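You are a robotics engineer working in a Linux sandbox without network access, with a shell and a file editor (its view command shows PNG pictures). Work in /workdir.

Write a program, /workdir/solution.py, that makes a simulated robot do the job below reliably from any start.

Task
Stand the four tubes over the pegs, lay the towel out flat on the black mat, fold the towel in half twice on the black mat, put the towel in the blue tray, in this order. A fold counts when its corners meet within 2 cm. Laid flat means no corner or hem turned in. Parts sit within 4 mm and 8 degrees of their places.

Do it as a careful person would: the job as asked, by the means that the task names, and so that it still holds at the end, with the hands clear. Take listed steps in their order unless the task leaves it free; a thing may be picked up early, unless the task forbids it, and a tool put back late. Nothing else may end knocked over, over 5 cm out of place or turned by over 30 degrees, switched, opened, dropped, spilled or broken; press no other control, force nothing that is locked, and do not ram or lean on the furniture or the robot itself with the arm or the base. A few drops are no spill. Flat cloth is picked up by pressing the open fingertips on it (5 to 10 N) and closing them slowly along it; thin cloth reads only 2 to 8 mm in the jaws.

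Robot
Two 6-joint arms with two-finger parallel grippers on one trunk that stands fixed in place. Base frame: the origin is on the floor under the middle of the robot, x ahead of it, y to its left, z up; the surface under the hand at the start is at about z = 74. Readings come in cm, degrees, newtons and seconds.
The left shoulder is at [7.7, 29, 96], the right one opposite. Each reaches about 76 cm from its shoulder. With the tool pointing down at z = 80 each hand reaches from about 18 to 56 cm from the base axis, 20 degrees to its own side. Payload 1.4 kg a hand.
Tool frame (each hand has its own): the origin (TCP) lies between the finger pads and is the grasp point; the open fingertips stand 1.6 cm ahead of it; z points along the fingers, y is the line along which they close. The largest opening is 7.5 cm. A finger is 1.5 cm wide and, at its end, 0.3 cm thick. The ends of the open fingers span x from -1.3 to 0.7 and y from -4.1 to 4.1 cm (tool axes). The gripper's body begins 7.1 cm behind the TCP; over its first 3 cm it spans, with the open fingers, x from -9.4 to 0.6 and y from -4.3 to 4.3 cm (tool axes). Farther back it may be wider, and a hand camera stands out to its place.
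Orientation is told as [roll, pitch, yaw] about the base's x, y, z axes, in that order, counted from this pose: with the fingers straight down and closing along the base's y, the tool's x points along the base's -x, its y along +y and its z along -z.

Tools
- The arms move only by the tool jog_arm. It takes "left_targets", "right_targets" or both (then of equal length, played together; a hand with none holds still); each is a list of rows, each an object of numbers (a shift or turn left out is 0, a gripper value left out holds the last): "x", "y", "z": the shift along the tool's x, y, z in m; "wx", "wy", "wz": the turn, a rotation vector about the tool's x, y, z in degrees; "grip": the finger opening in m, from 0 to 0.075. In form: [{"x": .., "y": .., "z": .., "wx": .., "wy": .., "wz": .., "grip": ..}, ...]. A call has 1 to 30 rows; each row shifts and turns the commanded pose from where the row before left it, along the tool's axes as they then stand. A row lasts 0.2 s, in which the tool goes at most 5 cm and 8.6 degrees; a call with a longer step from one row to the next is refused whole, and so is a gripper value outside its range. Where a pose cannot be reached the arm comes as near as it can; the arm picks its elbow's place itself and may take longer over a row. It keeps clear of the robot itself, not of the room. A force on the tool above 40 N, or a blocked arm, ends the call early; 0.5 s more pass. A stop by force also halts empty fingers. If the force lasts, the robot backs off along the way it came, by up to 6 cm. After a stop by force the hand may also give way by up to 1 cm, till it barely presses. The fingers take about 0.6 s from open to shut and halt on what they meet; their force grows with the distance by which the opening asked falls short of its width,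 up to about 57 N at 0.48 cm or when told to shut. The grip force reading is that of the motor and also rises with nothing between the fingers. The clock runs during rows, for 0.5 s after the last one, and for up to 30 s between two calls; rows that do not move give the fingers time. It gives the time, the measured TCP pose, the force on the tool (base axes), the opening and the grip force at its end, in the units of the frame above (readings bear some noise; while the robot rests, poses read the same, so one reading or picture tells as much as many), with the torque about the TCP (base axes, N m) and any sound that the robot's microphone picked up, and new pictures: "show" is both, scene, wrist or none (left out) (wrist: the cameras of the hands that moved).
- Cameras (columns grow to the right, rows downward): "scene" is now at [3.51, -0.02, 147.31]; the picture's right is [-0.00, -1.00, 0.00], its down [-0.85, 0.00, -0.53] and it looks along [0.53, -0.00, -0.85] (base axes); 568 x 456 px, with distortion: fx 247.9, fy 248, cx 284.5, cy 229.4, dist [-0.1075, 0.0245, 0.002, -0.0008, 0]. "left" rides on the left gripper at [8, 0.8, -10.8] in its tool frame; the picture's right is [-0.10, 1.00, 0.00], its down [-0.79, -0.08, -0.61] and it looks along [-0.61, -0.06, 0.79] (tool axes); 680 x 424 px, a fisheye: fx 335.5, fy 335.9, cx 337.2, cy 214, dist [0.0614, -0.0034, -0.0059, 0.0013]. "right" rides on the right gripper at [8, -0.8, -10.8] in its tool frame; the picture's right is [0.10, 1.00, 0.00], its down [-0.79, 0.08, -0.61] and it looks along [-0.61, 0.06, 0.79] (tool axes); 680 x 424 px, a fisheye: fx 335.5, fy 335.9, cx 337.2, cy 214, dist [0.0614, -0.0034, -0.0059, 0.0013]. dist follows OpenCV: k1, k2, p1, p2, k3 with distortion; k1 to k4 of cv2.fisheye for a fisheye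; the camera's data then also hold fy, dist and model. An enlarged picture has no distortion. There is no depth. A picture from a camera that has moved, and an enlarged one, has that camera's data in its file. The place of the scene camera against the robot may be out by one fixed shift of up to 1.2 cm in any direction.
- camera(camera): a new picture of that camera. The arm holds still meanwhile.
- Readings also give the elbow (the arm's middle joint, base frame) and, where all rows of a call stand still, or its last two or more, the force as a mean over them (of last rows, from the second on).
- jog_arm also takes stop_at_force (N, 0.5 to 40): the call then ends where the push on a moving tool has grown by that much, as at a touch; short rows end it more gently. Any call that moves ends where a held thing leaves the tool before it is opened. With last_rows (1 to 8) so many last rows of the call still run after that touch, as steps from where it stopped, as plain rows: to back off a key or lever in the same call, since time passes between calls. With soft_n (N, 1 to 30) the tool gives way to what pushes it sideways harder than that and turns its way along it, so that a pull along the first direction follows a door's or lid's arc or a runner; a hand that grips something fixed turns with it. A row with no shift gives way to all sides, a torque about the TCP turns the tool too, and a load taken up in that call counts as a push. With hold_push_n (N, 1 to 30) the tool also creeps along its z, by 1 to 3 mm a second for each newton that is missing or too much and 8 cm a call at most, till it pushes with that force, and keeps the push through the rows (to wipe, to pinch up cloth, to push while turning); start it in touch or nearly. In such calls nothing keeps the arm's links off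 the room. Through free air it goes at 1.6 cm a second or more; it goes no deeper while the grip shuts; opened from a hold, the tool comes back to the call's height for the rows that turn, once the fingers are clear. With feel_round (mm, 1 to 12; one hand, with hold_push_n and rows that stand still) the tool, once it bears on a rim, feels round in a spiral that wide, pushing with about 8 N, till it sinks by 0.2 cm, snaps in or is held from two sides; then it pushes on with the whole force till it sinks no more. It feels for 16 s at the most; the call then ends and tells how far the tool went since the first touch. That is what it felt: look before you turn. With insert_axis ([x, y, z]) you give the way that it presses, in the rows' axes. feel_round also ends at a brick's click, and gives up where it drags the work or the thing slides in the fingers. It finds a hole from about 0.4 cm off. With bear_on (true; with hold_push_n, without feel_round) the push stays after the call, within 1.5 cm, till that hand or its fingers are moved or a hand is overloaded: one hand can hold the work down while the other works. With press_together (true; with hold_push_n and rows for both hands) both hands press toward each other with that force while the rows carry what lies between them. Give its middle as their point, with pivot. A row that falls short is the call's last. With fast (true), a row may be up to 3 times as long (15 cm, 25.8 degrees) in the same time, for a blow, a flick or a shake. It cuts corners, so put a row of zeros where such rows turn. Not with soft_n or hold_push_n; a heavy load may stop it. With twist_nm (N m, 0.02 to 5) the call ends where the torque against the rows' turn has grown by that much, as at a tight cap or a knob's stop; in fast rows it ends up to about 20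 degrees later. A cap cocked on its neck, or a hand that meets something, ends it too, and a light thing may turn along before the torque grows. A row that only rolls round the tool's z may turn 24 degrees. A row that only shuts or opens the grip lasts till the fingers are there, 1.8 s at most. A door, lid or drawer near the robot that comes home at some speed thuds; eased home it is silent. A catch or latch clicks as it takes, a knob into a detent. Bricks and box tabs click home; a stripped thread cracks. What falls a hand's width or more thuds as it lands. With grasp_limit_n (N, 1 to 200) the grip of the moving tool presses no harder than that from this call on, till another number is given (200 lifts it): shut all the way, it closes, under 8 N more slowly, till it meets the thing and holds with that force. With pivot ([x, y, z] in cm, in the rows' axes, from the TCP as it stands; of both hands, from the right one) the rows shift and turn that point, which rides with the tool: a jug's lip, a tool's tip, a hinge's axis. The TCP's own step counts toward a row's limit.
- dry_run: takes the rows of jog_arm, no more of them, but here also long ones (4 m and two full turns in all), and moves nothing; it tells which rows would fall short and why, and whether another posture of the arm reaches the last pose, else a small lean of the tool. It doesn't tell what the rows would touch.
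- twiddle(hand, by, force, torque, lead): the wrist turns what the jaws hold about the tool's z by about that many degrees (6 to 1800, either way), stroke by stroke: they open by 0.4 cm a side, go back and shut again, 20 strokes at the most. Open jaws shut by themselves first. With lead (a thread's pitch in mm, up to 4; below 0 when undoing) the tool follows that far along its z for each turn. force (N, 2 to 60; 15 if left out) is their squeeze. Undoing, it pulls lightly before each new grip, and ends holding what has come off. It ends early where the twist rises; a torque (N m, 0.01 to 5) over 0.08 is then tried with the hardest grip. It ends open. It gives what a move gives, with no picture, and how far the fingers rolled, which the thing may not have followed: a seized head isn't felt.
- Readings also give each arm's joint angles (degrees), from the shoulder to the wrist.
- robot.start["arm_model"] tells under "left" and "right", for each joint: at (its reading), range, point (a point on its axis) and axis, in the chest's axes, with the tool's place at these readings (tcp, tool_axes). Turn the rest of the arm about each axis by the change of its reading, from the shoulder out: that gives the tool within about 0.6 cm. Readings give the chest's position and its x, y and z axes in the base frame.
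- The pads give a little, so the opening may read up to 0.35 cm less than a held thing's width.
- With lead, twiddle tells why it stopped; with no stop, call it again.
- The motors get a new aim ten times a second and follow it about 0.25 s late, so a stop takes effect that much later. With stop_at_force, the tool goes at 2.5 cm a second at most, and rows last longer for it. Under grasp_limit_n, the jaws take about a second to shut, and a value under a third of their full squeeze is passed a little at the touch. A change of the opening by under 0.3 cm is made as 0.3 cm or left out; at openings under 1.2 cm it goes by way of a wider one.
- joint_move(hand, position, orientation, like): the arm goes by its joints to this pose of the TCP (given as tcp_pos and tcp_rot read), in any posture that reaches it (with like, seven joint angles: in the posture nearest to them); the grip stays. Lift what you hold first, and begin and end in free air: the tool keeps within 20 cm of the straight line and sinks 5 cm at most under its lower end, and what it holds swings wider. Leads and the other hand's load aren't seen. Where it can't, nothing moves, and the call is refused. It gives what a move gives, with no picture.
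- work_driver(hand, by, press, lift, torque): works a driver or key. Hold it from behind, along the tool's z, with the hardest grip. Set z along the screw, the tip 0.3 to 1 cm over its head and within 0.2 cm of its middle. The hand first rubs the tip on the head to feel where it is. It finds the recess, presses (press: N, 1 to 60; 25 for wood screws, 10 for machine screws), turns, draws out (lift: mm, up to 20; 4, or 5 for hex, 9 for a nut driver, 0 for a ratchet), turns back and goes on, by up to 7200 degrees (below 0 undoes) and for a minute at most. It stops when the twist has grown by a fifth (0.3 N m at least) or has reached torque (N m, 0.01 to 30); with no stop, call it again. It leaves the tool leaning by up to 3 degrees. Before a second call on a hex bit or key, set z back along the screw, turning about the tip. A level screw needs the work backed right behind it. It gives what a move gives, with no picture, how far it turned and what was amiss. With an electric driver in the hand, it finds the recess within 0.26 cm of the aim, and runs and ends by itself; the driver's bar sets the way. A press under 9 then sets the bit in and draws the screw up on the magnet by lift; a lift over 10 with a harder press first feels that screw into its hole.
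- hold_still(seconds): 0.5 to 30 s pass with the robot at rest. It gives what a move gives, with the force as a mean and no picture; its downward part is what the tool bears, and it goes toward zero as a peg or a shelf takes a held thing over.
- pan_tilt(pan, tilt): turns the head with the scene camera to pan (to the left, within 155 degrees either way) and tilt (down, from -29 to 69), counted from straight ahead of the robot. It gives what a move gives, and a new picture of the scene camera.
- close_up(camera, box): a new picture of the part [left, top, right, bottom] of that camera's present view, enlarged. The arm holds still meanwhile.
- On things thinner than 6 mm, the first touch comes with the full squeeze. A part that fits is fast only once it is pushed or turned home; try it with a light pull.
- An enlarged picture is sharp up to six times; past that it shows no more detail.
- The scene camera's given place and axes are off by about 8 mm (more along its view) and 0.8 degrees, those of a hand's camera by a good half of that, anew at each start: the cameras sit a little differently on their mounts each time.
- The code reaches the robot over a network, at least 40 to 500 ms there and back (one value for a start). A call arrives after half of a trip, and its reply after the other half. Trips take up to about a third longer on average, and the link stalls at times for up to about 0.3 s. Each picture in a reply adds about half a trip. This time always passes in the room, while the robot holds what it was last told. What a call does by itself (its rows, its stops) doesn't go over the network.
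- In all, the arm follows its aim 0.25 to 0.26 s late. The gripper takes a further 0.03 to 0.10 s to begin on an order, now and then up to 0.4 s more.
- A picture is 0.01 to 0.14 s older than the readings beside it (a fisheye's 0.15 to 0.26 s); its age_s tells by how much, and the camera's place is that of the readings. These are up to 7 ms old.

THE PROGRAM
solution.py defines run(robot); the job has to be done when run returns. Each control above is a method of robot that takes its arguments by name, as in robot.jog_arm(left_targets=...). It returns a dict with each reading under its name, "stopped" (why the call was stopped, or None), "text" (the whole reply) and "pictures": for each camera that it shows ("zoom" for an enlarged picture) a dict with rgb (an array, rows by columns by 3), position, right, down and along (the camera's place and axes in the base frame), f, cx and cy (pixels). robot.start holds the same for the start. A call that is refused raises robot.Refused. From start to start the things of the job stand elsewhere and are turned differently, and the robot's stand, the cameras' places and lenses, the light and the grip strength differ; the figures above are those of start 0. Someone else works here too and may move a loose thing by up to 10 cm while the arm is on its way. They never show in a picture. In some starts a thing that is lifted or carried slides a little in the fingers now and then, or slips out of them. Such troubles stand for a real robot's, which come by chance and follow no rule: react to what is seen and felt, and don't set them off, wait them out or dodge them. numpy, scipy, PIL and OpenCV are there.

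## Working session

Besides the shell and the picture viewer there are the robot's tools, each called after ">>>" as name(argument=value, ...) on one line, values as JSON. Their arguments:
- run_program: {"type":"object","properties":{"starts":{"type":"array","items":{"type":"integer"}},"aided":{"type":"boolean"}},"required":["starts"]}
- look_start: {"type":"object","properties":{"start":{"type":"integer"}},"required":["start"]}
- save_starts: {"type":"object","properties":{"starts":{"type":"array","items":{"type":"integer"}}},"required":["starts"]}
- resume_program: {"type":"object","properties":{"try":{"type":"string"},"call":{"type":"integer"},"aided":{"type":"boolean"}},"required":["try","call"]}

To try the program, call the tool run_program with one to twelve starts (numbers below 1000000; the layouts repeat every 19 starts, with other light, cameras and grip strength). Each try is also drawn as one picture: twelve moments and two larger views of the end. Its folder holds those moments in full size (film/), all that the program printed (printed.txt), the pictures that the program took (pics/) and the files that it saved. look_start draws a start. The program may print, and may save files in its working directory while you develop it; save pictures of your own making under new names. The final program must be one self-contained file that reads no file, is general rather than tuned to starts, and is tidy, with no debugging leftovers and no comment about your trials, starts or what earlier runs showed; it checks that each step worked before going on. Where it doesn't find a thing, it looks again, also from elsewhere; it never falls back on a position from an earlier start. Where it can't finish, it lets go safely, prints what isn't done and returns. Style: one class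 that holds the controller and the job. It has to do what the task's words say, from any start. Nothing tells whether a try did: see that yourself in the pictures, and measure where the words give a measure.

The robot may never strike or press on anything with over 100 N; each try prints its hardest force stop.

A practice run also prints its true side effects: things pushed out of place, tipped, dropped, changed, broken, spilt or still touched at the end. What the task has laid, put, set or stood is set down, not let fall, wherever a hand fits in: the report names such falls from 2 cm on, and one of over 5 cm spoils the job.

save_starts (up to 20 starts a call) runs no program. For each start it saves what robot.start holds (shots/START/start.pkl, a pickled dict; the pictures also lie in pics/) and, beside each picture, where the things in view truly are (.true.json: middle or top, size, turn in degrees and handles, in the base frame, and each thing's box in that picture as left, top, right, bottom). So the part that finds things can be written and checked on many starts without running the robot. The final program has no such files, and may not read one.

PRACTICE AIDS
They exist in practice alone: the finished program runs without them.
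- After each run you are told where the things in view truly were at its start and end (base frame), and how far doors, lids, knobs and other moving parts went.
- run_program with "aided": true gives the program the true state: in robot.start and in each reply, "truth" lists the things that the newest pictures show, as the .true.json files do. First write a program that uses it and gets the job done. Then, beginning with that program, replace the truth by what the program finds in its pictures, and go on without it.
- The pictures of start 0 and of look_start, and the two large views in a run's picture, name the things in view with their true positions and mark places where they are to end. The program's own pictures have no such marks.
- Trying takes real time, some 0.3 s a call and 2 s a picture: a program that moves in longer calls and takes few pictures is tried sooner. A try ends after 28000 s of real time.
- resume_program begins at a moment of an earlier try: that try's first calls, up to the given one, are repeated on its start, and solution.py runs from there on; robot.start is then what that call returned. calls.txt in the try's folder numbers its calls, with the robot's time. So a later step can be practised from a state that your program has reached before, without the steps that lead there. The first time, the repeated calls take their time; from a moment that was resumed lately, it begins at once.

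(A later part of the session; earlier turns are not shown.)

View /workdir/pics/m.png

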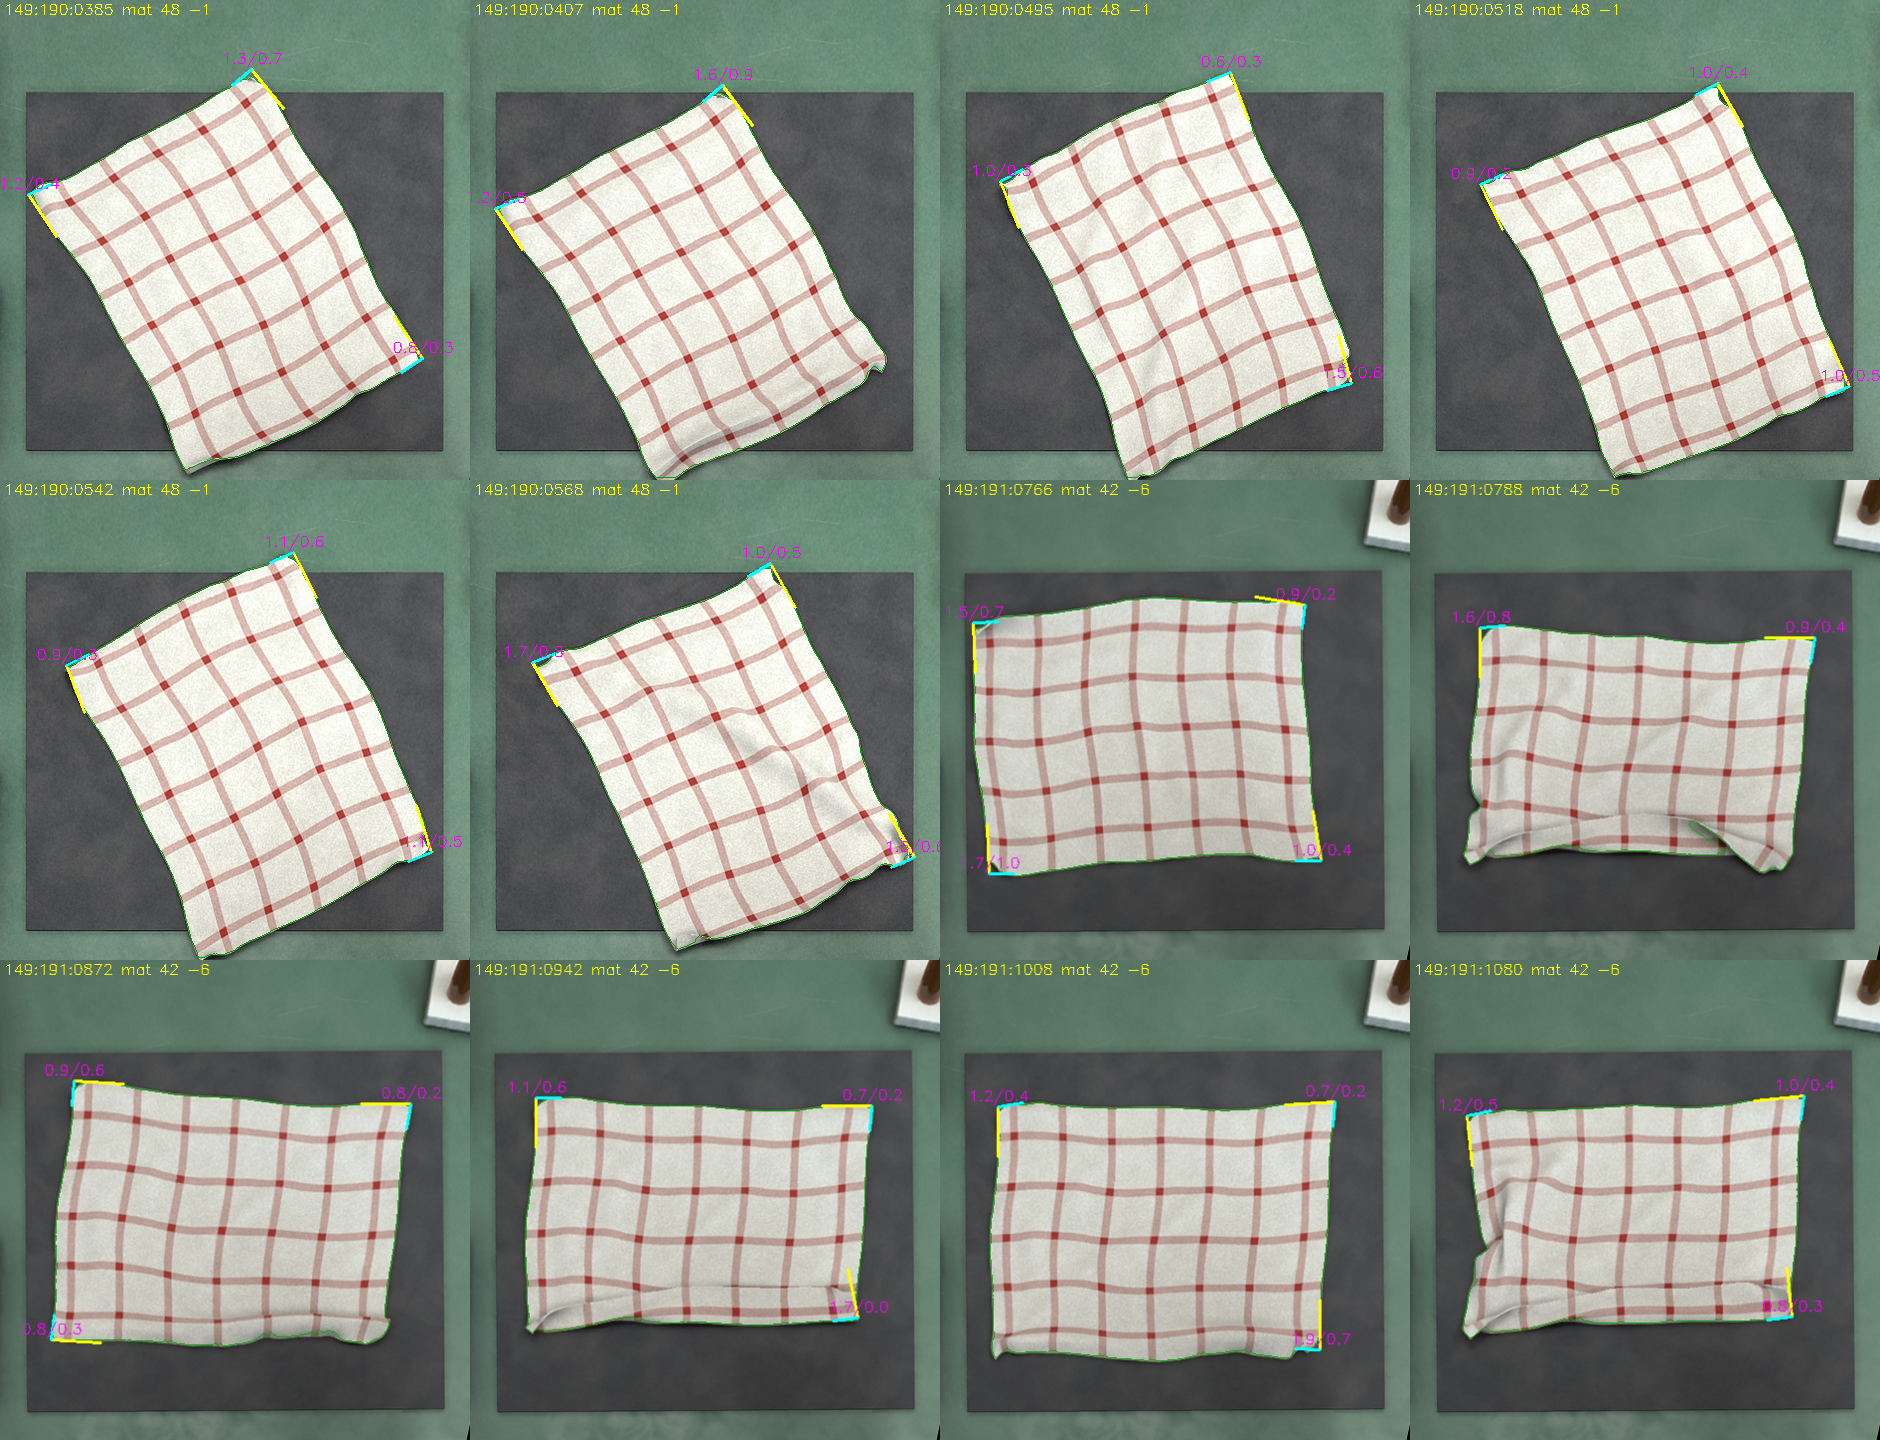

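```bash
cd /workdir/dev; timeout 200 python3 t91.py '149_start18[0-9]' 2>&1 | cut -c1-150 | sed -E 's/ +\]/]/; s/offmat \[[^]]*\] //' | awk '{print}' | grep -vE "^18[2369] " | head -230
```

```text
180 0179 t=  267 [] area    4 c0
180 0203 t=  309 [ trail] area  141 c1
180 0222 t=  342 [ trail] area  334 c4
180 0250 t=  402 [pp h29] area  410 c6
180 0274 t=  461 [pp h31] area  857 c4 miss [ 0.8  0.7 -0.2 -0.5] lean -0.7 x 29.3 55.3 PF
180 0293 t=  491 [ sm sm] area  858 c4 miss [ 0.4  0.2 -0.3 -0.5] lean -0.6 x 29.4 55.3 PF
   -> accepted
180 0486 t=  783 [pppp] area    4 c0
180 0518 t=  840 [ trail] area  293 c4
180 0543 t=  894 [pp h33] area  326 c2
180 0570 t=  948 [pp h30] area  348 c1
180 0595 t= 1004 [pp h31] area  560 c3
180 0618 t= 1047 [ BLK] area  537 c2
180 0641 t= 1105 [pp h28] area  821 c4 miss [ 1.5 -0.4  0.3  1. ] lean  0.3 x 27.0 54.8 --
180 0660 t= 1136 [ sm] area  830 c4 miss [ 0.5 -0.4  0.2  0.9] lean  0.0 x 26.6 54.8 --
180 0682 t= 1186 [pp h31] area  843 c4 miss [0.4 0.7 0.2 0.9] lean  0.9 x 30.6 57.6 --
180 0703 t= 1217 [ sm] area  829 c4 miss [0.3 0.5 0.3 0.9] lean  1.3 x 29.6 57.1 --
180 0729 t= 1268 [pp h31] area  826 c3 miss [1.5 1.4 0.2 0.3] lean -0.7 x 29.0 54.9 P-
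180 0749 t= 1299 [ sm sm] area  832 c4 miss [0.7 0.8 0.1 0.1] lean -0.8 x 29.0 54.8 P-
180 0777 t= 1355 [pp h31] area  848 c4 miss [1.2 0.4 0.2 0.4] lean  0.2 x 30.5 56.8 --
180 0799 t= 1387 [ sm] area  850 c4 miss [0.5 0.3 0.2 0.5] lean  0.3 x 30.4 56.8 -F
   -> accepted
180 0962 t= 1629 [pppp] area    4 c0
180 0994 t= 1686 [ trail] area  304 c3
180 1021 t= 1739 [pp h31] area  288 c2
180 1046 t= 1795 [pp h27] area  322 c0
180 1073 t= 1854 [pp h32] area  304 c5
180 1095 t= 1910 [pp h27] area  310 c4
180 1124 t= 1969 [pp h35] area  399 c5
180 1148 t= 2023 [pp h30] area  566 c4
181 0181 t=  229 [] area    0 c0
181 0202 t=  261 [ trail] area  144 c2
181 0222 t=  290 [ trail] area  304 c3
181 0238 t=  323 [xx] area  302 c2
181 0270 t=  385 [pp h31] area  583 c2
181 0294 t=  432 [pp h31] area  589 c4
181 0321 t=  483 [pp h29] area  596 c3
181 0346 t=  535 [pp h30] area  268 c3
181 0372 t=  587 [pp h27] area  664 c2
181 0400 t=  641 [pp h30] area  556 c4
181 0422 t=  687 [pp h23] area  846 c4
181 0448 t=  736 [pp h32] area  848 c4 miss [-0.3  1.4  0.7 -0.1] lean -0.8 x 29.9 55.6 P-
181 0467 t=  760 [ sm] area  850 c4 miss [-0.1  1.4  0.8  0.1] lean -0.7 x 29.7 55.5 P-
181 0485 t=  792 [xx] area  840 c4 miss [-0.2  1.4  0.8  0.4] lean -1.0 x 30.0 55.7 P-
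181 0507 t=  845 [pp h31] area  839 c4 miss [ 0.9  0.2 -0.2  0.7] lean  0.9 x 29.1 54.9 --
181 0525 t=  870 [ sm] area  842 c4 miss [ 1.   0.3 -0.3  0.6] lean  0.9 x 29.0 54.7 --
181 0549 t=  918 [pp h31] area  853 c4 miss [-0.3  0.6  0.6 -0.1] lean -0.7 x 29.8 56.0 PF
181 0570 t=  944 [ sm] area  853 c4 miss [-0.2  0.4  0.6 -0.1] lean -0.7 x 29.7 56.0 PF
   -> accepted
181 0759 t= 1196 [pppxp] area    0 c0
181 0794 t= 1249 [ trail] area  292 c2
181 0818 t= 1296 [pp h14] area  321 c4
181 0843 t= 1347 [pp h32] area  357 c5
181 0870 t= 1400 [pp h32] area  344 c4
181 0895 t= 1447 [pp h29] area  269 c1
181 0925 t= 1501 [pp h31] area  308 c8
181 0952 t= 1560 [pp h38] area  261 c4
181 0972 t= 1598 [p trail] area  345 c4
181 0988 t= 1625 [xx] area  335 c4
181 1017 t= 1678 [pp h33] area  463 c3
181 1043 t= 1729 [pp h37] area  419 c3
181 1067 t= 1786 [pp h22] area  723 c3
181 1090 t= 1838 [pp h18 trail] area  328 c2
181 1118 t= 1889 [pp h39] area  453 c4
181 1141 t= 1940 [pp h31] area  840 c4 miss [ 0.5  0.2 -0.6  0.9] lean  0.5 x 30.8 56.6 --
181 1163 t= 1988 [pp h32] area  849 c4 miss [-0.3  1.   0.6 -0.2] lean -0.8 x 29.1 56.0 P-
181 1181 t= 2012 [ sm] area  850 c4 miss [-0.3  0.6  0.6 -0.3] lean -0.8 x 29.1 56.0 PF
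   -> accepted
181 1227 t= 2074 [pp BLK] area  397 c0
   -> accepted
   -> accepted
   -> accepted
   -> accepted
   -> accepted
   -> accepted
   -> accepted
184 0170 t=  278 [] area    0 c0
184 0191 t=  319 [ trail] area  177 c1
184 0208 t=  361 [p trail] area  210 c3
184 0223 t=  402 [xx] area  203 c1
184 0247 t=  461 [pp h21] area  328 c4
184 0276 t=  529 [pp h41] area  449 c2
184 0303 t=  589 [pp h31] area  348 c1
184 0326 t=  651 [pp h31] area  459 c3
184 0349 t=  707 [pp h23] area  722 c4
184 0375 t=  765 [pp h30] area  746 c4
184 0400 t=  822 [pp h32] area  841 c4 miss [ 1.1  0.1  0.2 -0.4] lean -0.8 x 29.3 54.6 P-
184 0418 t=  853 [ sm] area  844 c4 miss [ 0.3  0.1  0.2 -0.3] lean -0.8 x 29.4 54.6 PF
   -> accepted
184 0589 t= 1136 [pppp] area    0 c0
184 0623 t= 1198 [ trail] area  329 c4
184 0654 t= 1267 [pp h35] area  320 c3
184 0678 t= 1327 [pp h31] area  827 c4 miss [1.2 0.9 0.7 0.2] lean  1.3 x 29.5 55.3 --
184 0699 t= 1362 [ sm sm] area  831 c4 miss [0.7 0.6 0.6 0.2] lean  1.3 x 29.4 55.3 --
184 0724 t= 1414 [pp h31] area  837 c3 miss [1.5 1.1 0.3 0. ] lean -0.9 x 30.5 56.3 P-
184 0745 t= 1449 [ sm sm] area  843 c4 miss [0.5 0.4 0.3 0. ] lean -0.9 x 30.4 56.3 PF
   -> accepted
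185 0182 t=  223 [] area    0 c0
185 0204 t=  258 [ trail] area  130 c2
185 0227 t=  292 [ trail] area  232 c0
185 0243 t=  324 [xx] area  207 c0
185 0271 t=  366 [pp BLK] area  198 c3
185 0293 t=  410 [pp h24] area  186 c2
185 0319 t=  462 [pp h29] area  367 c2
185 0342 t=  515 [pp h31] area  354 c1
185 0365 t=  563 [pp h29] area  378 c4
185 0390 t=  613 [pp h28] area  485 c1
185 0409 t=  648 [xx] area  491 c2
185 0432 t=  696 [pp h32] area  489 c3
185 0456 t=  745 [pp h33] area  503 c2
185 0477 t=  782 [ BLK] area  510 c2
185 0503 t=  834 [pp h33] area  489 c4
185 0526 t=  880 [pp h28] area  840 c3 miss [ 0.3  2.1  1.5 -0.3] lean -0.7 x 29.7 56.7 P-
185 0545 t=  905 [ sm] area  846 c4 miss [ 0.3  0.8  1.4 -0.2] lean -0.7 x 29.7 56.5 P-
185 0572 t=  949 [pp h32] area  847 c4 miss [1.6 0.1 0.2 0.5] lean  1.0 x 29.5 55.0 --
185 0592 t=  975 [ sm] area  850 c4 miss [0.3 0.1 0.2 0.4] lean  0.9 x 29.3 55.0 -F
185 0616 t= 1021 [pp h31] area  842 c3 miss [0.3 2.  0.5 0.2] lean -0.7 x 28.9 55.7 P-
185 0636 t= 1046 [ sm] area  849 c4 miss [0.2 0.6 0.4 0.2] lean -0.6 x 28.9 55.7 PF
   -> accepted
185 0768 t= 1218 [pppp BLK] area  222 c2
185 0791 t= 1269 [pp h19] area  258 c2
185 0823 t= 1328 [pp h42] area  374 c2
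185 0849 t= 1373 [pp h26] area  681 c3
185 0877 t= 1425 [pp h31] area  819 c3 miss [0.7 0.5 1.6 0.7] lean  1.0 x 30.0 57.2 --
185 0895 t= 1448 [ sm] area  820 c3
185 0928 t= 1502 [pp h33 BLK] area  834 c4 miss [ 1.3 -0.2  0.2  0.6] lean -0.6 x 29.6 60.3 --
185 0953 t= 1549 [pp h30] area  835 c4 miss [ 1.   1.3 -0.1  0.4] lean  0.5 x 27.8 55.0 --
185 0974 t= 1577 [ sm sm] area  840 c4 miss [ 0.6  0.5 -0.1  0.5] lean  0.4 x 27.6 53.8 -F
185 0998 t= 1623 [pp h31] area  845 c4 miss [0.1 1.  0.9 0.1] lean -0.5 x 31.0 56.7 P-
185 1017 t= 1647 [ sm] area  849 c4 miss [0.1 0.5 0.9 0.1] lean -0.4 x 30.8 56.7 P-
185 1044 t= 1702 [pp h33] area  855 c4 miss [1.2 0.2 0.2 0.5] lean  0.8 x 30.8 56.9 --
185 1063 t= 1727 [ sm] area  858 c4 miss [0.2 0.2 0.2 0.4] lean  0.9 x 30.7 56.9 -F
185 1088 t= 1771 [pp h32] area  864 c4 miss [-0.2  1.1  0.5 -0.1] lean -0.6 x 30.7 56.6 P-
185 1107 t= 1796 [ sm] area  866 c4 miss [-0.2  0.4  0.5 -0.2] lean -0.6 x 30.6 56.6 PF
   -> accepted
   -> accepted
187 0181 t=  240 [] area    1 c0
187 0201 t=  273 [ trail] area  319 c1
187 0229 t=  332 [pp h24] area  379 c4
187 0257 t=  393 [pp h22] area  545 c5
187 0284 t=  446 [pp h38] area  298 c5
187 0317 t=  512 [pp h45] area  160 c1
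187 0339 t=  563 [pp h24] area  507 c4
187 0367 t=  625 [pp h32] area  785 c4
187 0391 t=  676 [pp h30] area  837 c4 miss [-0.1  0.7 -0.  -0.1] lean -0.9 x 27.6 53.5 PF
187 0411 t=  704 [ sm] area  838 c4 miss [-0.1  0.3 -0.1 -0.1] lean -0.9 x 27.6 53.5 PF
   -> accepted
187 0575 t=  935 [pppp] area    1 c0
187 0602 t=  983 [ trail] area  241 c6
187 0632 t= 1043 [pp h35] area  485 c2
187 0654 t= 1098 [pp h21] area  827 c3
187 0681 t= 1153 [pp h31] area  849 c4 miss [ 0.3  0.3  1.  -0.3] lean -0.8 x 28.1 55.6 P-
187 0703 t= 1204 [pp h31] area  817 c3 miss [1.3 1.  0.1 0.2] lean  0.4 x 28.0 53.9 --
187 0725 t= 1235 [ sm sm] area  827 c4 miss [0.3 0.4 0.1 0.2] lean  0.5 x 28.3 53.9 --
187 0761 t= 1299 [pp h32 BLK] area  860 c4 miss [ 0.1  1.1  0.1 -0.1] lean -0.4 x 28.8 55.4 P-
187 0788 t= 1346 [pp h31] area  846 c4 miss [0.9 0.8 0.2 0.4] lean  0.7 x 28.1 53.6 --
187 0809 t= 1377 [ sm sm] area  852 c4 miss [0.5 0.3 0.2 0.4] lean  0.7 x 27.9 53.6 -F
187 0832 t= 1429 [pp h31] area  842 c4 miss [ 0.1  1.1 -0.  -0.2] lean -0.8 x 27.9 53.3 P-
187 0852 t= 1457 [ sm] area  843 c4 miss [ 0.   0.4 -0.  -0.1] lean -0.9 x 27.9 53.3 PF
   -> accepted
187 1041 t= 1720 [pppp BLK] area    1 c0
187 1074 t= 1774 [ trail] area  205 c1
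187 1102 t= 1825 [xx BLK] area  183 c1
187 1121 t= 1862 [xx] area  169 c2
187 1146 t= 1894 [ BLK] area  157 c3
187 1175 t= 1958 [pp h23] area  257 c3
187 1198 t= 2009 [pp h24] area  316 c1
188 0181 t=  219 [] area    2 c0
188 0204 t=  258 [ trail] area  162 c1
188 0224 t=  295 [p trail] area  276 c4
188 0248 t=  350 [pp h28] area  728 c3
188 0282 t=  402 [pp h31 BLK] area  838 c4 miss [ 1.6  1.2  0.2 -0.2] lean  0.9 x 29.6 55.4 --
188 0309 t=  451 [pp h30] area  723 c3
188 0336 t=  502 [pp h31] area  836 c4 miss [ 1.2  1.   0.  -0.2] lean  0.8 x 30.3 56.3 --
188 0358 t=  530 [ sm sm] area  842 c4 miss [ 0.6  0.5  0.  -0.2] lean  0.9 x 30.0 56.3 -F
188 0385 t=  580 [pp h31] area  843 c4 miss [0.6 0.6 0.  0.1] lean -0.9 x 30.0 55.6 -F
188 0406 t=  606 [ sm] area  846 c4 miss [0.6 0.3 0.1 0.1] lean -0.9 x 30.0 55.6 -F
188 0431 t=  655 [pp h31] area  830 c4 miss [ 1.4  1.  -0.   0.1] lean  1.0 x 31.9 57.3 --
188 0453 t=  683 [ sm sm] area  839 c4 miss [ 0.4  0.3 -0.1  0. ] lean  1.1 x 31.7 57.2 -F
188 0477 t=  731 [pp h31] area  717 c3
188 0496 t=  759 [xx] area  710 c3
188 0523 t=  806 [pp h31] area  836 c4 miss [1.5 0.8 0.2 0.5] lean  0.2 x 30.3 56.2 --
188 0544 t=  834 [ sm sm] area  845 c4 miss [0.4 0.1 0.2 0.4] lean  0.3 x 30.4 56.2 -F
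   -> accepted
188 0656 t=  978 [ppp BLK] area  228 c2
188 0679 t= 1036 [pp h17] area  412 c1
188 0703 t= 1089 [pp h22] area  823 c3
188 0726 t= 1139 [pp h30] area  786 c3
188 0748 t= 1183 [pp h31] area  847 c4 miss [-0.2  0.7  0.4  0.3] lean -0.4 x 31.8 57.4 PF
188 0769 t= 1208 [ sm] area  849 c4 miss [-0.2 -0.   0.3  0.3] lean -0.5 x 31.8 57.4 PF
   -> accepted
188 0912 t= 1392 [pppp] area    2 c0
188 0944 t= 1436 [ trail] area  172 c1
188 0975 t= 1488 [pp h33] area  530 c2
188 1001 t= 1539 [pp h33] area  484 c2
188 1027 t= 1591 [pp h31] area  773 c3
188 1054 t= 1634 [pp h31] area  852 c4 miss [0.3 0.4 0.5 0.2] lean -0.6 x 32.0 58.0 -F
   -> accepted
188 1195 t= 1815 [ppp BLK] area  218 c0
188 1216 t= 1865 [pp h19] area  244 c3
188 1235 t= 1909 [pp BLK] area  395 c3
188 1261 t= 1953 [pp BLK] area  311 c5
188 1282 t= 1993 [xx trail BLK] area  244 c3
188 1302 t= 2035 [pp BLK] area  247 c5
   -> accepted
   -> accepted
```

```bash
cd /workdir && cp -r src src_bak_149 && wc -l src/*.py && cat dev/sub.py && cat src/i_fold.py
```

```text
   123 src/a_head.py
   191 src/b_geom.py
   142 src/c_motion.py
   220 src/d_cam.py
   126 src/e_tubes_see.py
   169 src/f_tubes.py
   233 src/g_cloth_see.py
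   365 src/h_cloth.py
   212 src/i_fold.py
     4 src/j_run.py
  1785 total
def sub(f,a,b):
    s=open(f).read(); assert s.count(a)==1,(f,a,s.count(a)); open(f,'w').write(s.replace(a,b))
def method(f,name,new):
    s=open(f).read(); a=s.index(f'    def {name}(')
    if s[:a].endswith('    @staticmethod\n'): a-=len('    @staticmethod\n')
    import re
    m=re.search(r'\n\n    (def |@|# ---)',s[a+20:]); b=len(s) if not m else a+20+m.start()+2
    open(f,'w').write(s[:a]+new.strip('\n')+('\n\n' if new.strip() else '')+s[b:])

    # ----------------------------------------------------------- folding the towel

    def fold_over(self, holds, ways, arch, tilt):
        """Lead the held edges over their ways (hand: start and end), tilting the fingers back that far."""
        paths = {}
        for hand, (start, end) in ways.items():
            way = end - start
            paths[hand] = [(start + part * way + max(height * self.length(way), 1.4) * UP,
                            self.turn(tilted * tilt * np.cross(UP, self.unit(way))) @ holds[hand]["frame"])
                           for part, height, tilted in arch]
        self.lead_tips(paths, step=2)
        if not all(map(self.holding, holds)):
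            raise Blocked("the towel slipped out of the fingers")

    def release(self, *hands, brush=None):
        """Open the fingers and raise them; on their way up they may brush the pinched edge over in a direction."""
        self.settle(*hands)
        self.grip(dict.fromkeys(hands, 3))
        if brush is not None:
            self.glide({hand: [(self.aim(hand)[0] + far * brush + height * UP, self.aim(hand)[1])
                               for far, height in ((0, 0.6), (2.5, 0.9), (4.5, 1.6))] for hand in hands}, 1.5)
        self.rise(*hands)
        self.tabs.clear()

    def fold_first(self, towel):
        """Fold the far edge onto the near one, with a hand at each corner; gives where its corners belong."""
        near, far, margins = towel["corners"][:2], towel["corners"][2:], towel["margins"]
        toward, along = self.unit((near - far).sum(0)), self.unit(far[1] - far[0])
        holds = {hand: self.hold(hand, corner + 1.5 * SIDE[hand] * along, toward, 2.7, 0.9, offs=[0])
                 for hand, corner in zip(HANDS, far)}
        self.gather(holds)
        starts = np.array([[*self.tip(hand)[:2], MAT_Z] for hand in HANDS])
        if not self.lift(holds, 1) or not all(0.11 < self.now[hand + "_width"] < 1 for hand in HANDS):
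            self.let_go(dict.fromkeys(HANDS, -toward))
            raise Amiss("the fingers got no hold of the far edge")
        aside = (starts - far).mean(0) @ along - 0.1
        for arch in (ARCH[:3], ARCH[3:]):
            plan = self.see_towel()
            for corner, sides in zip(near, CORNERS):
                tip, seen = self.top_corner(plan, SIDES[sides], margins[sides])
                if seen > 0.5 and self.length(tip - corner) < 3:
                    corner[:] = tip
            along = self.unit(near[1] - near[0])
            away = np.cross(UP, along)
            ends = near.mean(0) + np.outer(aside + self.length(starts[0] - starts[1]) * np.array([-0.5, 0.5]), along)
            self.fold_over(holds, dict(zip(HANDS, zip(starts, ends + np.outer(SHORT, away)))), arch, 15)
        self.release(*HANDS)
        targets = near + OVERLAP @ [away, along]
        self.smooth_corners(dict(zip(HANDS, targets)), 0.2)
        return targets

    def true_first(self, towel, targets):
        """Shift the corners of the upper layer till they are seen where they belong; gives where they are."""
        for tries in range(4):
            plan = self.see_towel()
            tips = np.array([self.top_corner(plan, SIDES[[0, side]], towel["margins"][[1, side]])[0] for side in (2, 3)])
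            off = tips - targets
            if not (np.all(np.abs(off) < [4, 2.5, 1]) and abs(plan["area"] / AREA - 0.52) < 0.04):
                break
            errors = np.c_[off[:, 0], [off[:, 1].mean()] * 2, [0, 0]]
            errors[np.abs(errors) < 0.45 + 0.1 * tries] = 0
            if not errors.any() or tries == 3:
                if self.length(off).max() < 1 + 0.5 * self.haste():
                    return tips
                break
            self.drag({hand: (tip + [3.5, -2.5 * SIDE[hand], 0.2], -error)
                       for hand, tip, error in zip(HANDS, tips, errors) if error.any()})
        raise Amiss("the corners did not meet in the first fold")

    def fold_second(self, left, right):
        """Fold the left end onto the right one, given the near corners of both, and stroke it flat.

        False if the fingers did not get both layers of that end.
        """
        along = self.unit(right - left)
        away = np.cross(UP, along)
        holds = {"left": self.hold("left", left + PEEL_AT * away, along, 3.5, 0.8, 3, offs=[0])}
        self.gather(holds)
        start = np.r_[self.tip("left")[:2], MAT_Z]
        if not self.lift(holds, 0.8) or self.now["left_width"] < 0.26:
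            self.let_go({"left": -along}, low=0.8)
            return False
        end = right + (start - left) @ away * away - 4 * along - 0.15 * AHEAD
        self.fold_over(holds, {"left": (start, end)}, PEEL, 0)
        self.release("left", brush=along)
        self.park("left")
        out = self.unit(2 * along - away)
        self.smooth({"right": (right + (PEEL_AT + 0.3) * away - 5.5 * along + 0.4 * UP, along)}, 7.4, 4, 7)
        self.smooth({"right": (right - 4.8 * out + 0.5 * UP, out)}, 6)
        self.park("right")
        return True

    def true_packet(self, hand, look, outward, margins, hidden=()):
        """Shift the uppermost corner of the twice folded towel till it is seen amid the others; gives the plan view.

        look gives such a view, outward and margins belong to its two open edges, and hidden are corners
        that are known to lie under the others.
        """
        for tries in range(4):
            plan = look()
            corners, uneven = self.packet(plan, outward, margins)
            corners = np.array([*corners, *hidden]) * [1, 1, 0]
            apart = self.length(corners[:, None] - corners)
            if not (uneven < 1.3 + 0.3 * self.haste() and abs(plan["area"] / AREA - 0.27) < 0.03 and apart.max() < 4.5):
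                break
            widest = np.unravel_index(apart[1:, 1:].argmax(), apart[1:, 1:].shape)
            shift = corners[1:][list(widest)].mean(0) - corners[0] - 0.2 * outward[1]
            shift -= max(shift @ outward[1] - 1.1, 0) * outward[1]  # a longer pull takes the lower layers along
            if apart.max() < 1.35 + 0.15 * tries or self.length(shift) < 0.4 or tries == 3:
                if apart.max() < 1.75 + 0.3 * self.haste():
                    return plan
                break
            self.drag({hand: (corners[0] - 2.5 * outward.sum(0) + (MAT_Z + 0.65) * UP, shift)})
        if self.haste() > 1 and abs(plan["area"] / AREA - 0.27) < 0.06:
            self.doubt = "the corners of the folded towel may not meet"
            return plan
        raise Amiss("the corners of the twice folded towel do not meet")

    def fold_towel(self, towel):
        """Fold the spread towel twice; gives the corners of its two lowest layers."""
        targets = self.fold_first(towel)
        for _ in range(3):
            tips = self.true_first(towel, targets)
            if self.fold_second(*towel["corners"][:2]):
                return np.array([towel["corners"][1], tips[1]]) + CREEP
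        raise Amiss("the fingers got no hold of both layers")

    # ------------------------------------------------------ the towel into the tray

    def draw_into_tray(self, plan, left, right, misses):
        """Pinch the folded towel in the middle of its last fold, and draw it over the rim into the tray.

        left and right are where its near corners lay before that fold.  Gives the tray, or None if the fingers
        missed; the more misses there have been, the deeper they bite.
        """
        def way_in(middle, along):
            frame = self.about(2, self.heading(along) - self.heading(-inward)) @ hold["plain"]
            return [(middle + far * along - 1.2 * np.cross(UP, along) + height * UP, frame) for far, height in RIM_WAY]

        tray, inward = self.find_tray(), self.unit(right - left)
        points = plan["grid"][plan["cloth"]]
        points = points[np.abs((points - right) @ np.cross(UP, inward) - 7) < 1]
        edge = points.mean(0) + ((points - points.mean(0)) @ inward).min() * inward
        hold = self.hold("left", edge, inward, 1.6 + 0.7 * misses, 0.6, 25 - 6 * misses, offs=[0],
                         via=[tray[0] + far * tray[1] + height * UP for far, height in RIM_WAY])
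        self.gather({"left": hold}, 4)
        if not self.lift({"left": hold}):
            self.let_go({"left": -inward}, low=1.2)
            return None
        self.lead_tips({"left": [(self.tip("left") - 3 * inward + 2 * UP, hold["frame"]), way_in(*tray)[0]]}, step=2)
        self.call("hold_still", seconds=0.5)
        tray = self.fit_tray(self.look("left")) or tray
        self.lead_tips({"left": way_in(*tray)}, step=2)
        self.release("left")
        return tray

    def see_in_tray(self, middle):
        """The plan view of the towel in the tray, with the left arm out of the way."""
        self.sweep({"left": (self.parked("left")[0] + [0, 4, 10], self.parked("left")[1])})
        view = self.close_look(self.overview, middle + np.stack(self.every((-13, 13), (-15, 15), [0]), -1))
        return self.towel_plan(view, middle, (13, 15), TRAY_FLOOR + 0.7, GREY)

    def stow_towel(self, towel, hidden):
        """Bring the twice folded towel into the tray, and see that it lies there with its corners together."""
        margins = towel["margins"][[0, 2]]
        for misses in range(3):
            plan = self.true_packet("right", lambda: self.see_towel(MAT_Z + 0.7), SIDES[[0, 3]], margins, hidden)
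            self.done = 3
            tray = self.draw_into_tray(plan, *towel["corners"][:2], misses)
            if tray is not None:
                break
        else:
            raise Amiss("the fingers got no hold of the folded towel")
        middle, along = tray
        outward = np.array([np.cross(UP, along), -along])
        plan = self.true_packet("left", lambda: self.see_in_tray(middle), outward, margins)
        if np.any(np.percentile(np.abs((plan["grid"][plan["cloth"]] - middle) @ outward.T), 99, axis=0) > TRAY[::-1] + 0.7):
            raise Amiss("the towel hangs over the tray's rim")

    # --------------------------------------------------------------------- the job

    def haste(self):
        """How much of its patience the robot has used up; the checks get less strict with it."""
        return (self.now["t"] - self.began) / PATIENCE

    def do_towel(self):
        """Spread, fold and stow the towel, and begin anew whenever one of these does not come out right."""
        while self.haste() < 1.25:
            try:
                self.done, self.doubt = 1, None
                towel = self.spread_towel()
                self.done = 2
                self.stow_towel(towel, self.fold_towel(towel))
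                self.done = 4
                return
            except Amiss as trouble:
                print("beginning anew with the towel:", trouble)
                self.put_down()
        raise Unfinished("the towel did not come out right in time")

    def work(self):
        try:
            self.calibrate()
            self.stand_tubes()
            self.do_towel()
            self.park("left")
            self.stand_tubes()
            print("done" if self.doubt is None else f"done, but {self.doubt}")
        except Unfinished as trouble:
            self.put_down()
            print(f"gave up: {trouble}; not done:", ", ".join(STEPS[self.done:] or STEPS[:1]))
```

```bash
cd /workdir && cat src/g_cloth_see.py
```

```text
    # ------------------------------------------------------------ seeing the towel

    def plan_view(self, view, middle, half, z=MAT_Z):
        """A picture laid onto the level z as seen from above: rows along x, columns along y."""
        x, y = (middle[i] + np.arange(-half[i], half[i], CELL) for i in (0, 1))
        grid = np.stack([*np.meshgrid(x, y, indexing="ij"), np.full((len(x), len(y)), z)], -1)
        rgb = cv2.remap(view["rgb"], self.project(view, grid).astype(np.float32), None, cv2.INTER_CUBIC)
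        return rgb, grid

    def cloth(self, rgb, dark):
        """Where a picture in which the mat is that dark shows the towel's white or red, and how red it is."""
        light, over_red, over_blue = self.tints(rgb, 0.8)
        pale = (light > 1.8 * dark) & (over_red + over_blue < 0.22) & (over_blue > -0.2) & (over_red < 0.12)
        red = (over_red < -0.15) & (over_blue < 0.25) & (light * np.exp(-over_red) > 1.4 * dark)
        cloth = ndimage.binary_fill_holes(ndimage.binary_closing(ndimage.binary_opening(pale | red), iterations=2))
        white = np.percentile(-over_red[cloth], 30) if cloth.any() else 0
        return cloth, np.where(cloth, -over_red - white, 0)

    @staticmethod
    def sample(plan, image, points):
        """The values that an image of a plan view has at points."""
        cells = (np.asarray(points)[..., :2] - plan["grid"][0, 0, :2]) / CELL
        return ndimage.map_coordinates(image, np.moveaxis(cells, -1, 0), order=1, output=float, cval=-9)

    def towel_plan(self, view, middle, half, z, dark=None):
        """The towel, lying at about the height z, as seen from above; dark is the mat's brightness, if it is not in view."""
        rgb, grid = self.plan_view(view, middle, half, z)
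        cloth, red = self.cloth(rgb, dark or np.percentile(rgb[50:-50, 50:-50, 1], 20) + 4)
        for x, y, *_ in self.obstacles:
            cloth &= self.length(grid[..., :2] - [x, y]) > 5.5
        cloth = self.largest(cloth)
        inside = CELL * (ndimage.distance_transform_edt(cloth) - ndimage.distance_transform_edt(~cloth))
        plan = dict(rgb=rgb, grid=grid, cloth=cloth, red=red * cloth, inside=inside, area=cloth.sum() * CELL ** 2)
        return dict(plan, crossings=self.crossings(plan))

    def crossings(self, plan):
        """The crossings of the red stripes: each one's point and the directions of its two stripes."""
        red = ndimage.gaussian_filter(plan["red"], 0.15 / CELL)
        peaks = (red == ndimage.maximum_filter(red, round(1.5 / CELL))) & (red > 0.45)
        headings = np.arange(0, 180, 3)
        arms = np.r_[-1.5:-0.6:0.2, 0.7:1.6:0.2][:, None, None] * self.level(headings)
        square = np.abs(np.abs(headings[:, None] - headings) - 90)
        found = []
        for point in plan["grid"][peaks]:
            stripe = np.minimum(self.sample(plan, plan["red"], point + arms), 0.3).mean(0)
            pair = np.argmax(np.where(square < 35, stripe[:, None] + stripe - 2e-5 * square ** 2, -1))
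            found.append((point, self.level(headings[list(divmod(pair, len(headings)))])))
        return found

    def hems(self, plan, point, directions):
        """How far the cloth goes on from a point in some directions; 9 where that is more than a check."""
        steps = np.arange(0, CHECK, 0.05)
        outside = self.sample(plan, plan["inside"], point + steps[:, None, None] * directions) < 0
        return np.where(outside.any(0), steps[outside.argmax(0)], 9)

    def corners(self, plan):
        """The towel's corners that lie open on the mat, told from the ends of folds by their stripes.

        Each has its tip, the directions of its two edges, a doubt, and how much of the tip is missing.
        """
        found = []
        for (point, stripes), signs in itertools.product(plan["crossings"], itertools.product((1, -1), repeat=2)):
            edges = stripes * np.array(signs)[:, None]
            hems = self.hems(plan, point, -edges)
            tip = point - hems @ edges
            rim = self.sample(plan, plan["inside"], tip + np.arange(1, 6)[:, None, None] * edges)
            missing = -self.sample(plan, plan["inside"], [tip])[0]
            doubt = (3 * np.abs(hems - np.clip(hems, *HEM)).sum() + 2 * max(3.6 - hems.sum(), 0)
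                     + 2 * abs(edges[0] @ edges[1]) + 3 * np.minimum(np.abs(rim), 1).mean() + max(missing, 0))
            if doubt < 3:
                found.append(dict(tip=tip, edges=edges, doubt=doubt, missing=missing))
        found.sort(key=lambda corner: corner["doubt"])
        return [corner for i, corner in enumerate(found)
                if all(self.length(corner["tip"] - better["tip"]) > 2 for better in found[:i])]

    def margins(self, plan):
        """How far the outermost stripes of the spread towel are from its SIDES."""
        hems = np.array([self.hems(plan, point, SIDES) for point, _ in plan["crossings"]]).reshape(-1, 4)
        return np.array([np.median(side[side < HEM[1] + 0.6]) if (side < HEM[1] + 0.6).any() else 0 for side in hems.T])

    def top_corner(self, plan, outward, margins):
        """Where a corner of the uppermost layer would lie if it were pressed flat, and how much of that was seen.

        outward are the directions out over its two edges, and margins those of these edges.  Each of the
        four crossings that are nearest to the corner tells where it is.
        """
        checks, weights = np.array([[0, 0], [1, 0], [0, 1], [1, 1]]), np.array([0.55, 0.18, 0.18, 0.09])
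        tips = []
        for point, stripes in plan["crossings"]:
            along = outward @ stripes.T
            ways = self.unit((stripes * np.sign(along)[..., None])[[0, 1], np.abs(along).argmax(1)] + outward)
            tips.append(point * [1, 1, 0] + MAT_Z * UP + (margins + CHECK * checks - 0.1) @ ways)
        tips, weights = np.reshape(tips, (-1, 3)), np.tile(weights, len(tips))
        votes = weights * (self.length(tips[:, None] - tips) < 1.6)
        seen = votes.sum(1)
        tips = votes @ tips / seen[:, None]
        likely = ((votes > 0).sum(1) > 1) & (self.sample(plan, plan["inside"], tips) > np.where(seen > 0.5, -2.3, -1.8))
        if not likely.any():
            return np.full(3, np.nan), 0
        best = np.argmax(np.where(likely, tips @ outward.sum(0) + 2.5 * seen, -np.inf))
        return tips[best], seen[best]

    def top_checks(self, plan, outward, margins):
        """How unevenly the two by three crossings of the twice folded towel's uppermost layer lie, and these crossings.

        They are counted from its free corner; crossings of lower layers lie too far from the folds.
        """
        points, fits = np.reshape([point for point, _ in plan["crossings"]], (-1, 3)), [(9, None)]
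        for first in points:
            checks, misses = np.tile(first, (2, 3, 1)), []
            for row, column in list(np.ndindex(2, 3))[1:]:
                before, way = (checks[row, column - 1], outward[1]) if column else (first, outward[0])
                guess = before - (CHECK - 0.2) * way
                checks[row, column] = point = points[self.length(points - guess).argmin()]
                misses.append(abs(self.length(point - before) - CHECK) + 0.3 * self.length(point - guess))
            folds = np.percentile(plan["grid"][plan["cloth"]] @ outward.T, 3, axis=0)
            size = checks.mean((0, 1)) @ outward.T - folds + [CHECK / 2, CHECK] + margins + 1
            fits.append((np.mean(misses) + 0.3 * self.length(size - np.flip(TOWEL) / 2), checks))
        return min(fits, key=lambda fit: fit[0])

    def hem_seen(self, plan, point, ways, margin):
        """How far the uppermost layer goes on from a crossing along the first of two ways, till its shadow begins."""
        steps = np.arange(0.3, margin + 0.6, 0.05)
        lines = point + steps[:, None, None] * ways[0] + np.arange(-2, 0.5, 0.1)[:, None] * ways[1]
        light = np.log(self.sample(plan, plan["rgb"][..., 0], lines).clip(1))
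        fall = -np.median(ndimage.gaussian_filter1d(light, 1.5, axis=0, order=1), axis=1)
        shadow = (fall > 0.014) & (steps > 0.6)
        return min(steps[shadow.argmax()] + 0.1, margin) if shadow.any() else margin

    def packet(self, plan, outward, margins):
        """The free corners of the twice folded towel: the uppermost one, then those that stick out; and its unevenness."""
        uneven, checks = self.top_checks(plan, outward, margins)
        if checks is None:
            return np.full((3, 3), np.nan), uneven
        ways = self.unit(self.unit(checks[0, 0] - [checks[1, 0], checks[0, 1]]) + 0.3 * outward)
        tucked = max(margins[0] - self.hem_seen(plan, checks[0, 0], ways, margins[0]) - 0.3, 0)
        tip = checks[0, 0] + (margins + [-0.05 - 2.2 * tucked, 0.25]) @ ways
        filled = np.where(plan["cloth"], ndimage.gaussian_filter(plan["cloth"].astype(float), 0.5 / CELL), 1)
        pointed = plan["grid"][(filled == ndimage.minimum_filter(filled, 9)) & (filled < 0.385)]
        pointed = pointed[(self.length(pointed - tip) < 5) & ((pointed - tip) @ outward[1] > -1.3)]
        return np.array([tip, self.farthest(plan, outward.sum(0))["tip"], *pointed]), uneven

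    def farthest(self, plan, direction):
        """The towel's farthest point in a direction, told like a corner."""
        points = plan["grid"][plan["cloth"]]
        tip = points[np.argmax(points @ direction)]
        inward = self.heading(points[self.length(points - tip) < 3.5].mean(0) - tip)
        return dict(tip=tip, edges=self.level(inward + np.array([45, -45])), doubt=4, missing=0)

    def tips(self, plan):
        """The open corners, and the other points that stick out, but for those that lie near the tray."""
        found = list(plan["corners"])
        for direction in self.level(np.arange(0, 360, 45)):
            tip = self.farthest(plan, direction)
            if all(self.length(tip["tip"] - known["tip"]) > 4 for known in found):
                found.append(tip)
        return [tip for tip in found if tip["tip"][1] < self.rims - 0.5]

    def see_towel(self, z=MAT_Z + 0.3):
        """A new look at the mat and the table beyond it: their plan view, with the towel's open corners."""
        middle, half = self.mat[:2] + [3, 0], self.mat[3:] + [6, 2.5]
        view = self.close_look(self.overview, [*middle, z] + np.stack(self.every((-1, 1), (-1, 1), [0]), -1) * [*half, 0])
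        plan = self.towel_plan(view, middle, half, z)
        return dict(plan, corners=self.corners(plan))

    def spread(self, plan):
        """If the towel lies open and square to the mat: its CORNERS, how much of each tip is missing, and its margins."""
        if plan["area"] < 0.95 * AREA:
            return None
        margins = self.margins(plan)
        corners = np.array([self.top_corner(plan, SIDES[sides], margins[sides])[0] for sides in CORNERS])
        sides = np.r_[corners[::2, 1] - corners[1::2, 1] - TOWEL[0], corners[2:, 0] - corners[:2, 0] - TOWEL[1]]
        if not np.all(np.abs(sides) < 1.5):
            return None
        return dict(corners=corners, missing=-self.sample(plan, plan["inside"], corners), margins=margins, area=plan["area"])

    def well_placed(self, towel, leeway):
        """Whether the open towel lies on the mat and in reach.

        It is a little out of square, and should lean to the right: the second fold takes that back.
        """
        corners = towel["corners"]
        off_mat = np.abs((corners[:, :2] - self.mat[:2]) @ self.about(2, self.mat[2])[:2, :2]) - self.mat[3:]
        lean = (corners[2:] - corners[:2]).mean(0) @ self.unit((corners[::2] - corners[1::2]).sum(0))
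        in_reach = NEAREST - leeway < corners[:, 0].min() and corners[:, 0].max() < FARTHEST + 2 * leeway
        return off_mat.max() < leeway - 0.1 and in_reach and lean < 0.2 + leeway ** 2

    def lies_flat(self, towel, leeway):
        """Whether no corner or hem of the open towel is turned in."""
        allowed = np.repeat([0.85 + 0.5 * leeway, 0.65 + 0.5 * leeway ** 2], 2)
        return np.all(towel["missing"] < allowed) and towel["area"] > (0.98 - 0.01 * leeway) * AREA

    def heap_in(self, view):
        """The middle of the heaped towel, known by its red stripes; None if a picture does not show it."""
        rgb, grid = self.plan_view(view, self.mat[:2] + [5, 13], (24, 37), TABLE_Z + 2.5)
        stripes = ndimage.binary_opening(self.cloth(rgb, GREY)[1] > 0.1) & (grid[..., 1] < self.wall)
        patch = self.largest(ndimage.distance_transform_edt(~stripes) < 2.5 / CELL) & stripes
        return np.percentile(grid[patch], (2, 98), axis=0).mean(0) if patch.sum() * CELL ** 2 > 12 else None

    def find_heap(self):
        """Look for the towel all over the table, with the left arm out of the way in one way after another."""
        table = np.stack(self.every(self.mat[0] + np.array([-20, 30]), self.mat[1] + np.array([-25, 50]), [TABLE_Z]), -1)
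        for shift in ([0, 4, 10], [8, -30, 6], [0, 0, 0]):
            heap = self.heap_in(self.close_look(self.overview, table))
            if heap is not None:
                return heap
            self.sweep({"left": (self.parked("left")[0] + shift, self.parked("left")[1])})
        raise Unfinished("the towel was not found")

    def fit_tray(self, view):
        """The middle of the tray's floor and the direction of its length; None if too little of its blue is seen."""
        rgb, grid = (image[::3, ::3] for image in self.plan_view(view, (45, self.mat[1] + 5), (35, 55), TRAY_RIM))
        signs = (self.tints(rgb)[2] < -0.25).astype(np.float32) - self.table_and_grey(rgb)[0]
        patch, fits = np.stack(np.meshgrid(*[np.arange(-18, 18.1, 3 * CELL)] * 2, indexing="ij"), -1), []
        for heading in range(0, 180, 2):
            out = (np.abs(patch @ self.about(2, heading)[:2, :2]) - TRAY - 0.3).max(-1)
            score = cv2.filter2D(signs, -1, np.where(out < 0, 1.0, -1.0 * (out < 1.5)), borderType=cv2.BORDER_CONSTANT)
            fits.append((score.max() * (3 * CELL) ** 2, heading, grid.reshape(-1, 3)[score.argmax()]))
        score, heading, middle = max(fits, key=lambda fit: fit[0])
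        return (np.r_[middle[:2], TRAY_FLOOR], self.level(heading)) if score > 150 else None

    def find_tray(self):
        """Look for the tray from the head, then from the left hand, till it is seen."""
        tray = self.fit_tray(self.look("scene"))
        for x in (30, 42):
            if tray is None:
                self.sweep({"left": (np.array([x, self.mat[1] + 25, TABLE_Z + 24]), self.axes())}, grip=7.5)
                self.call("hold_still", seconds=0.5)
                tray = self.fit_tray(self.look("left")) or self.fit_tray(self.look("scene"))
        if tray is None:
            raise Unfinished("the tray was not found")
        return tray
```

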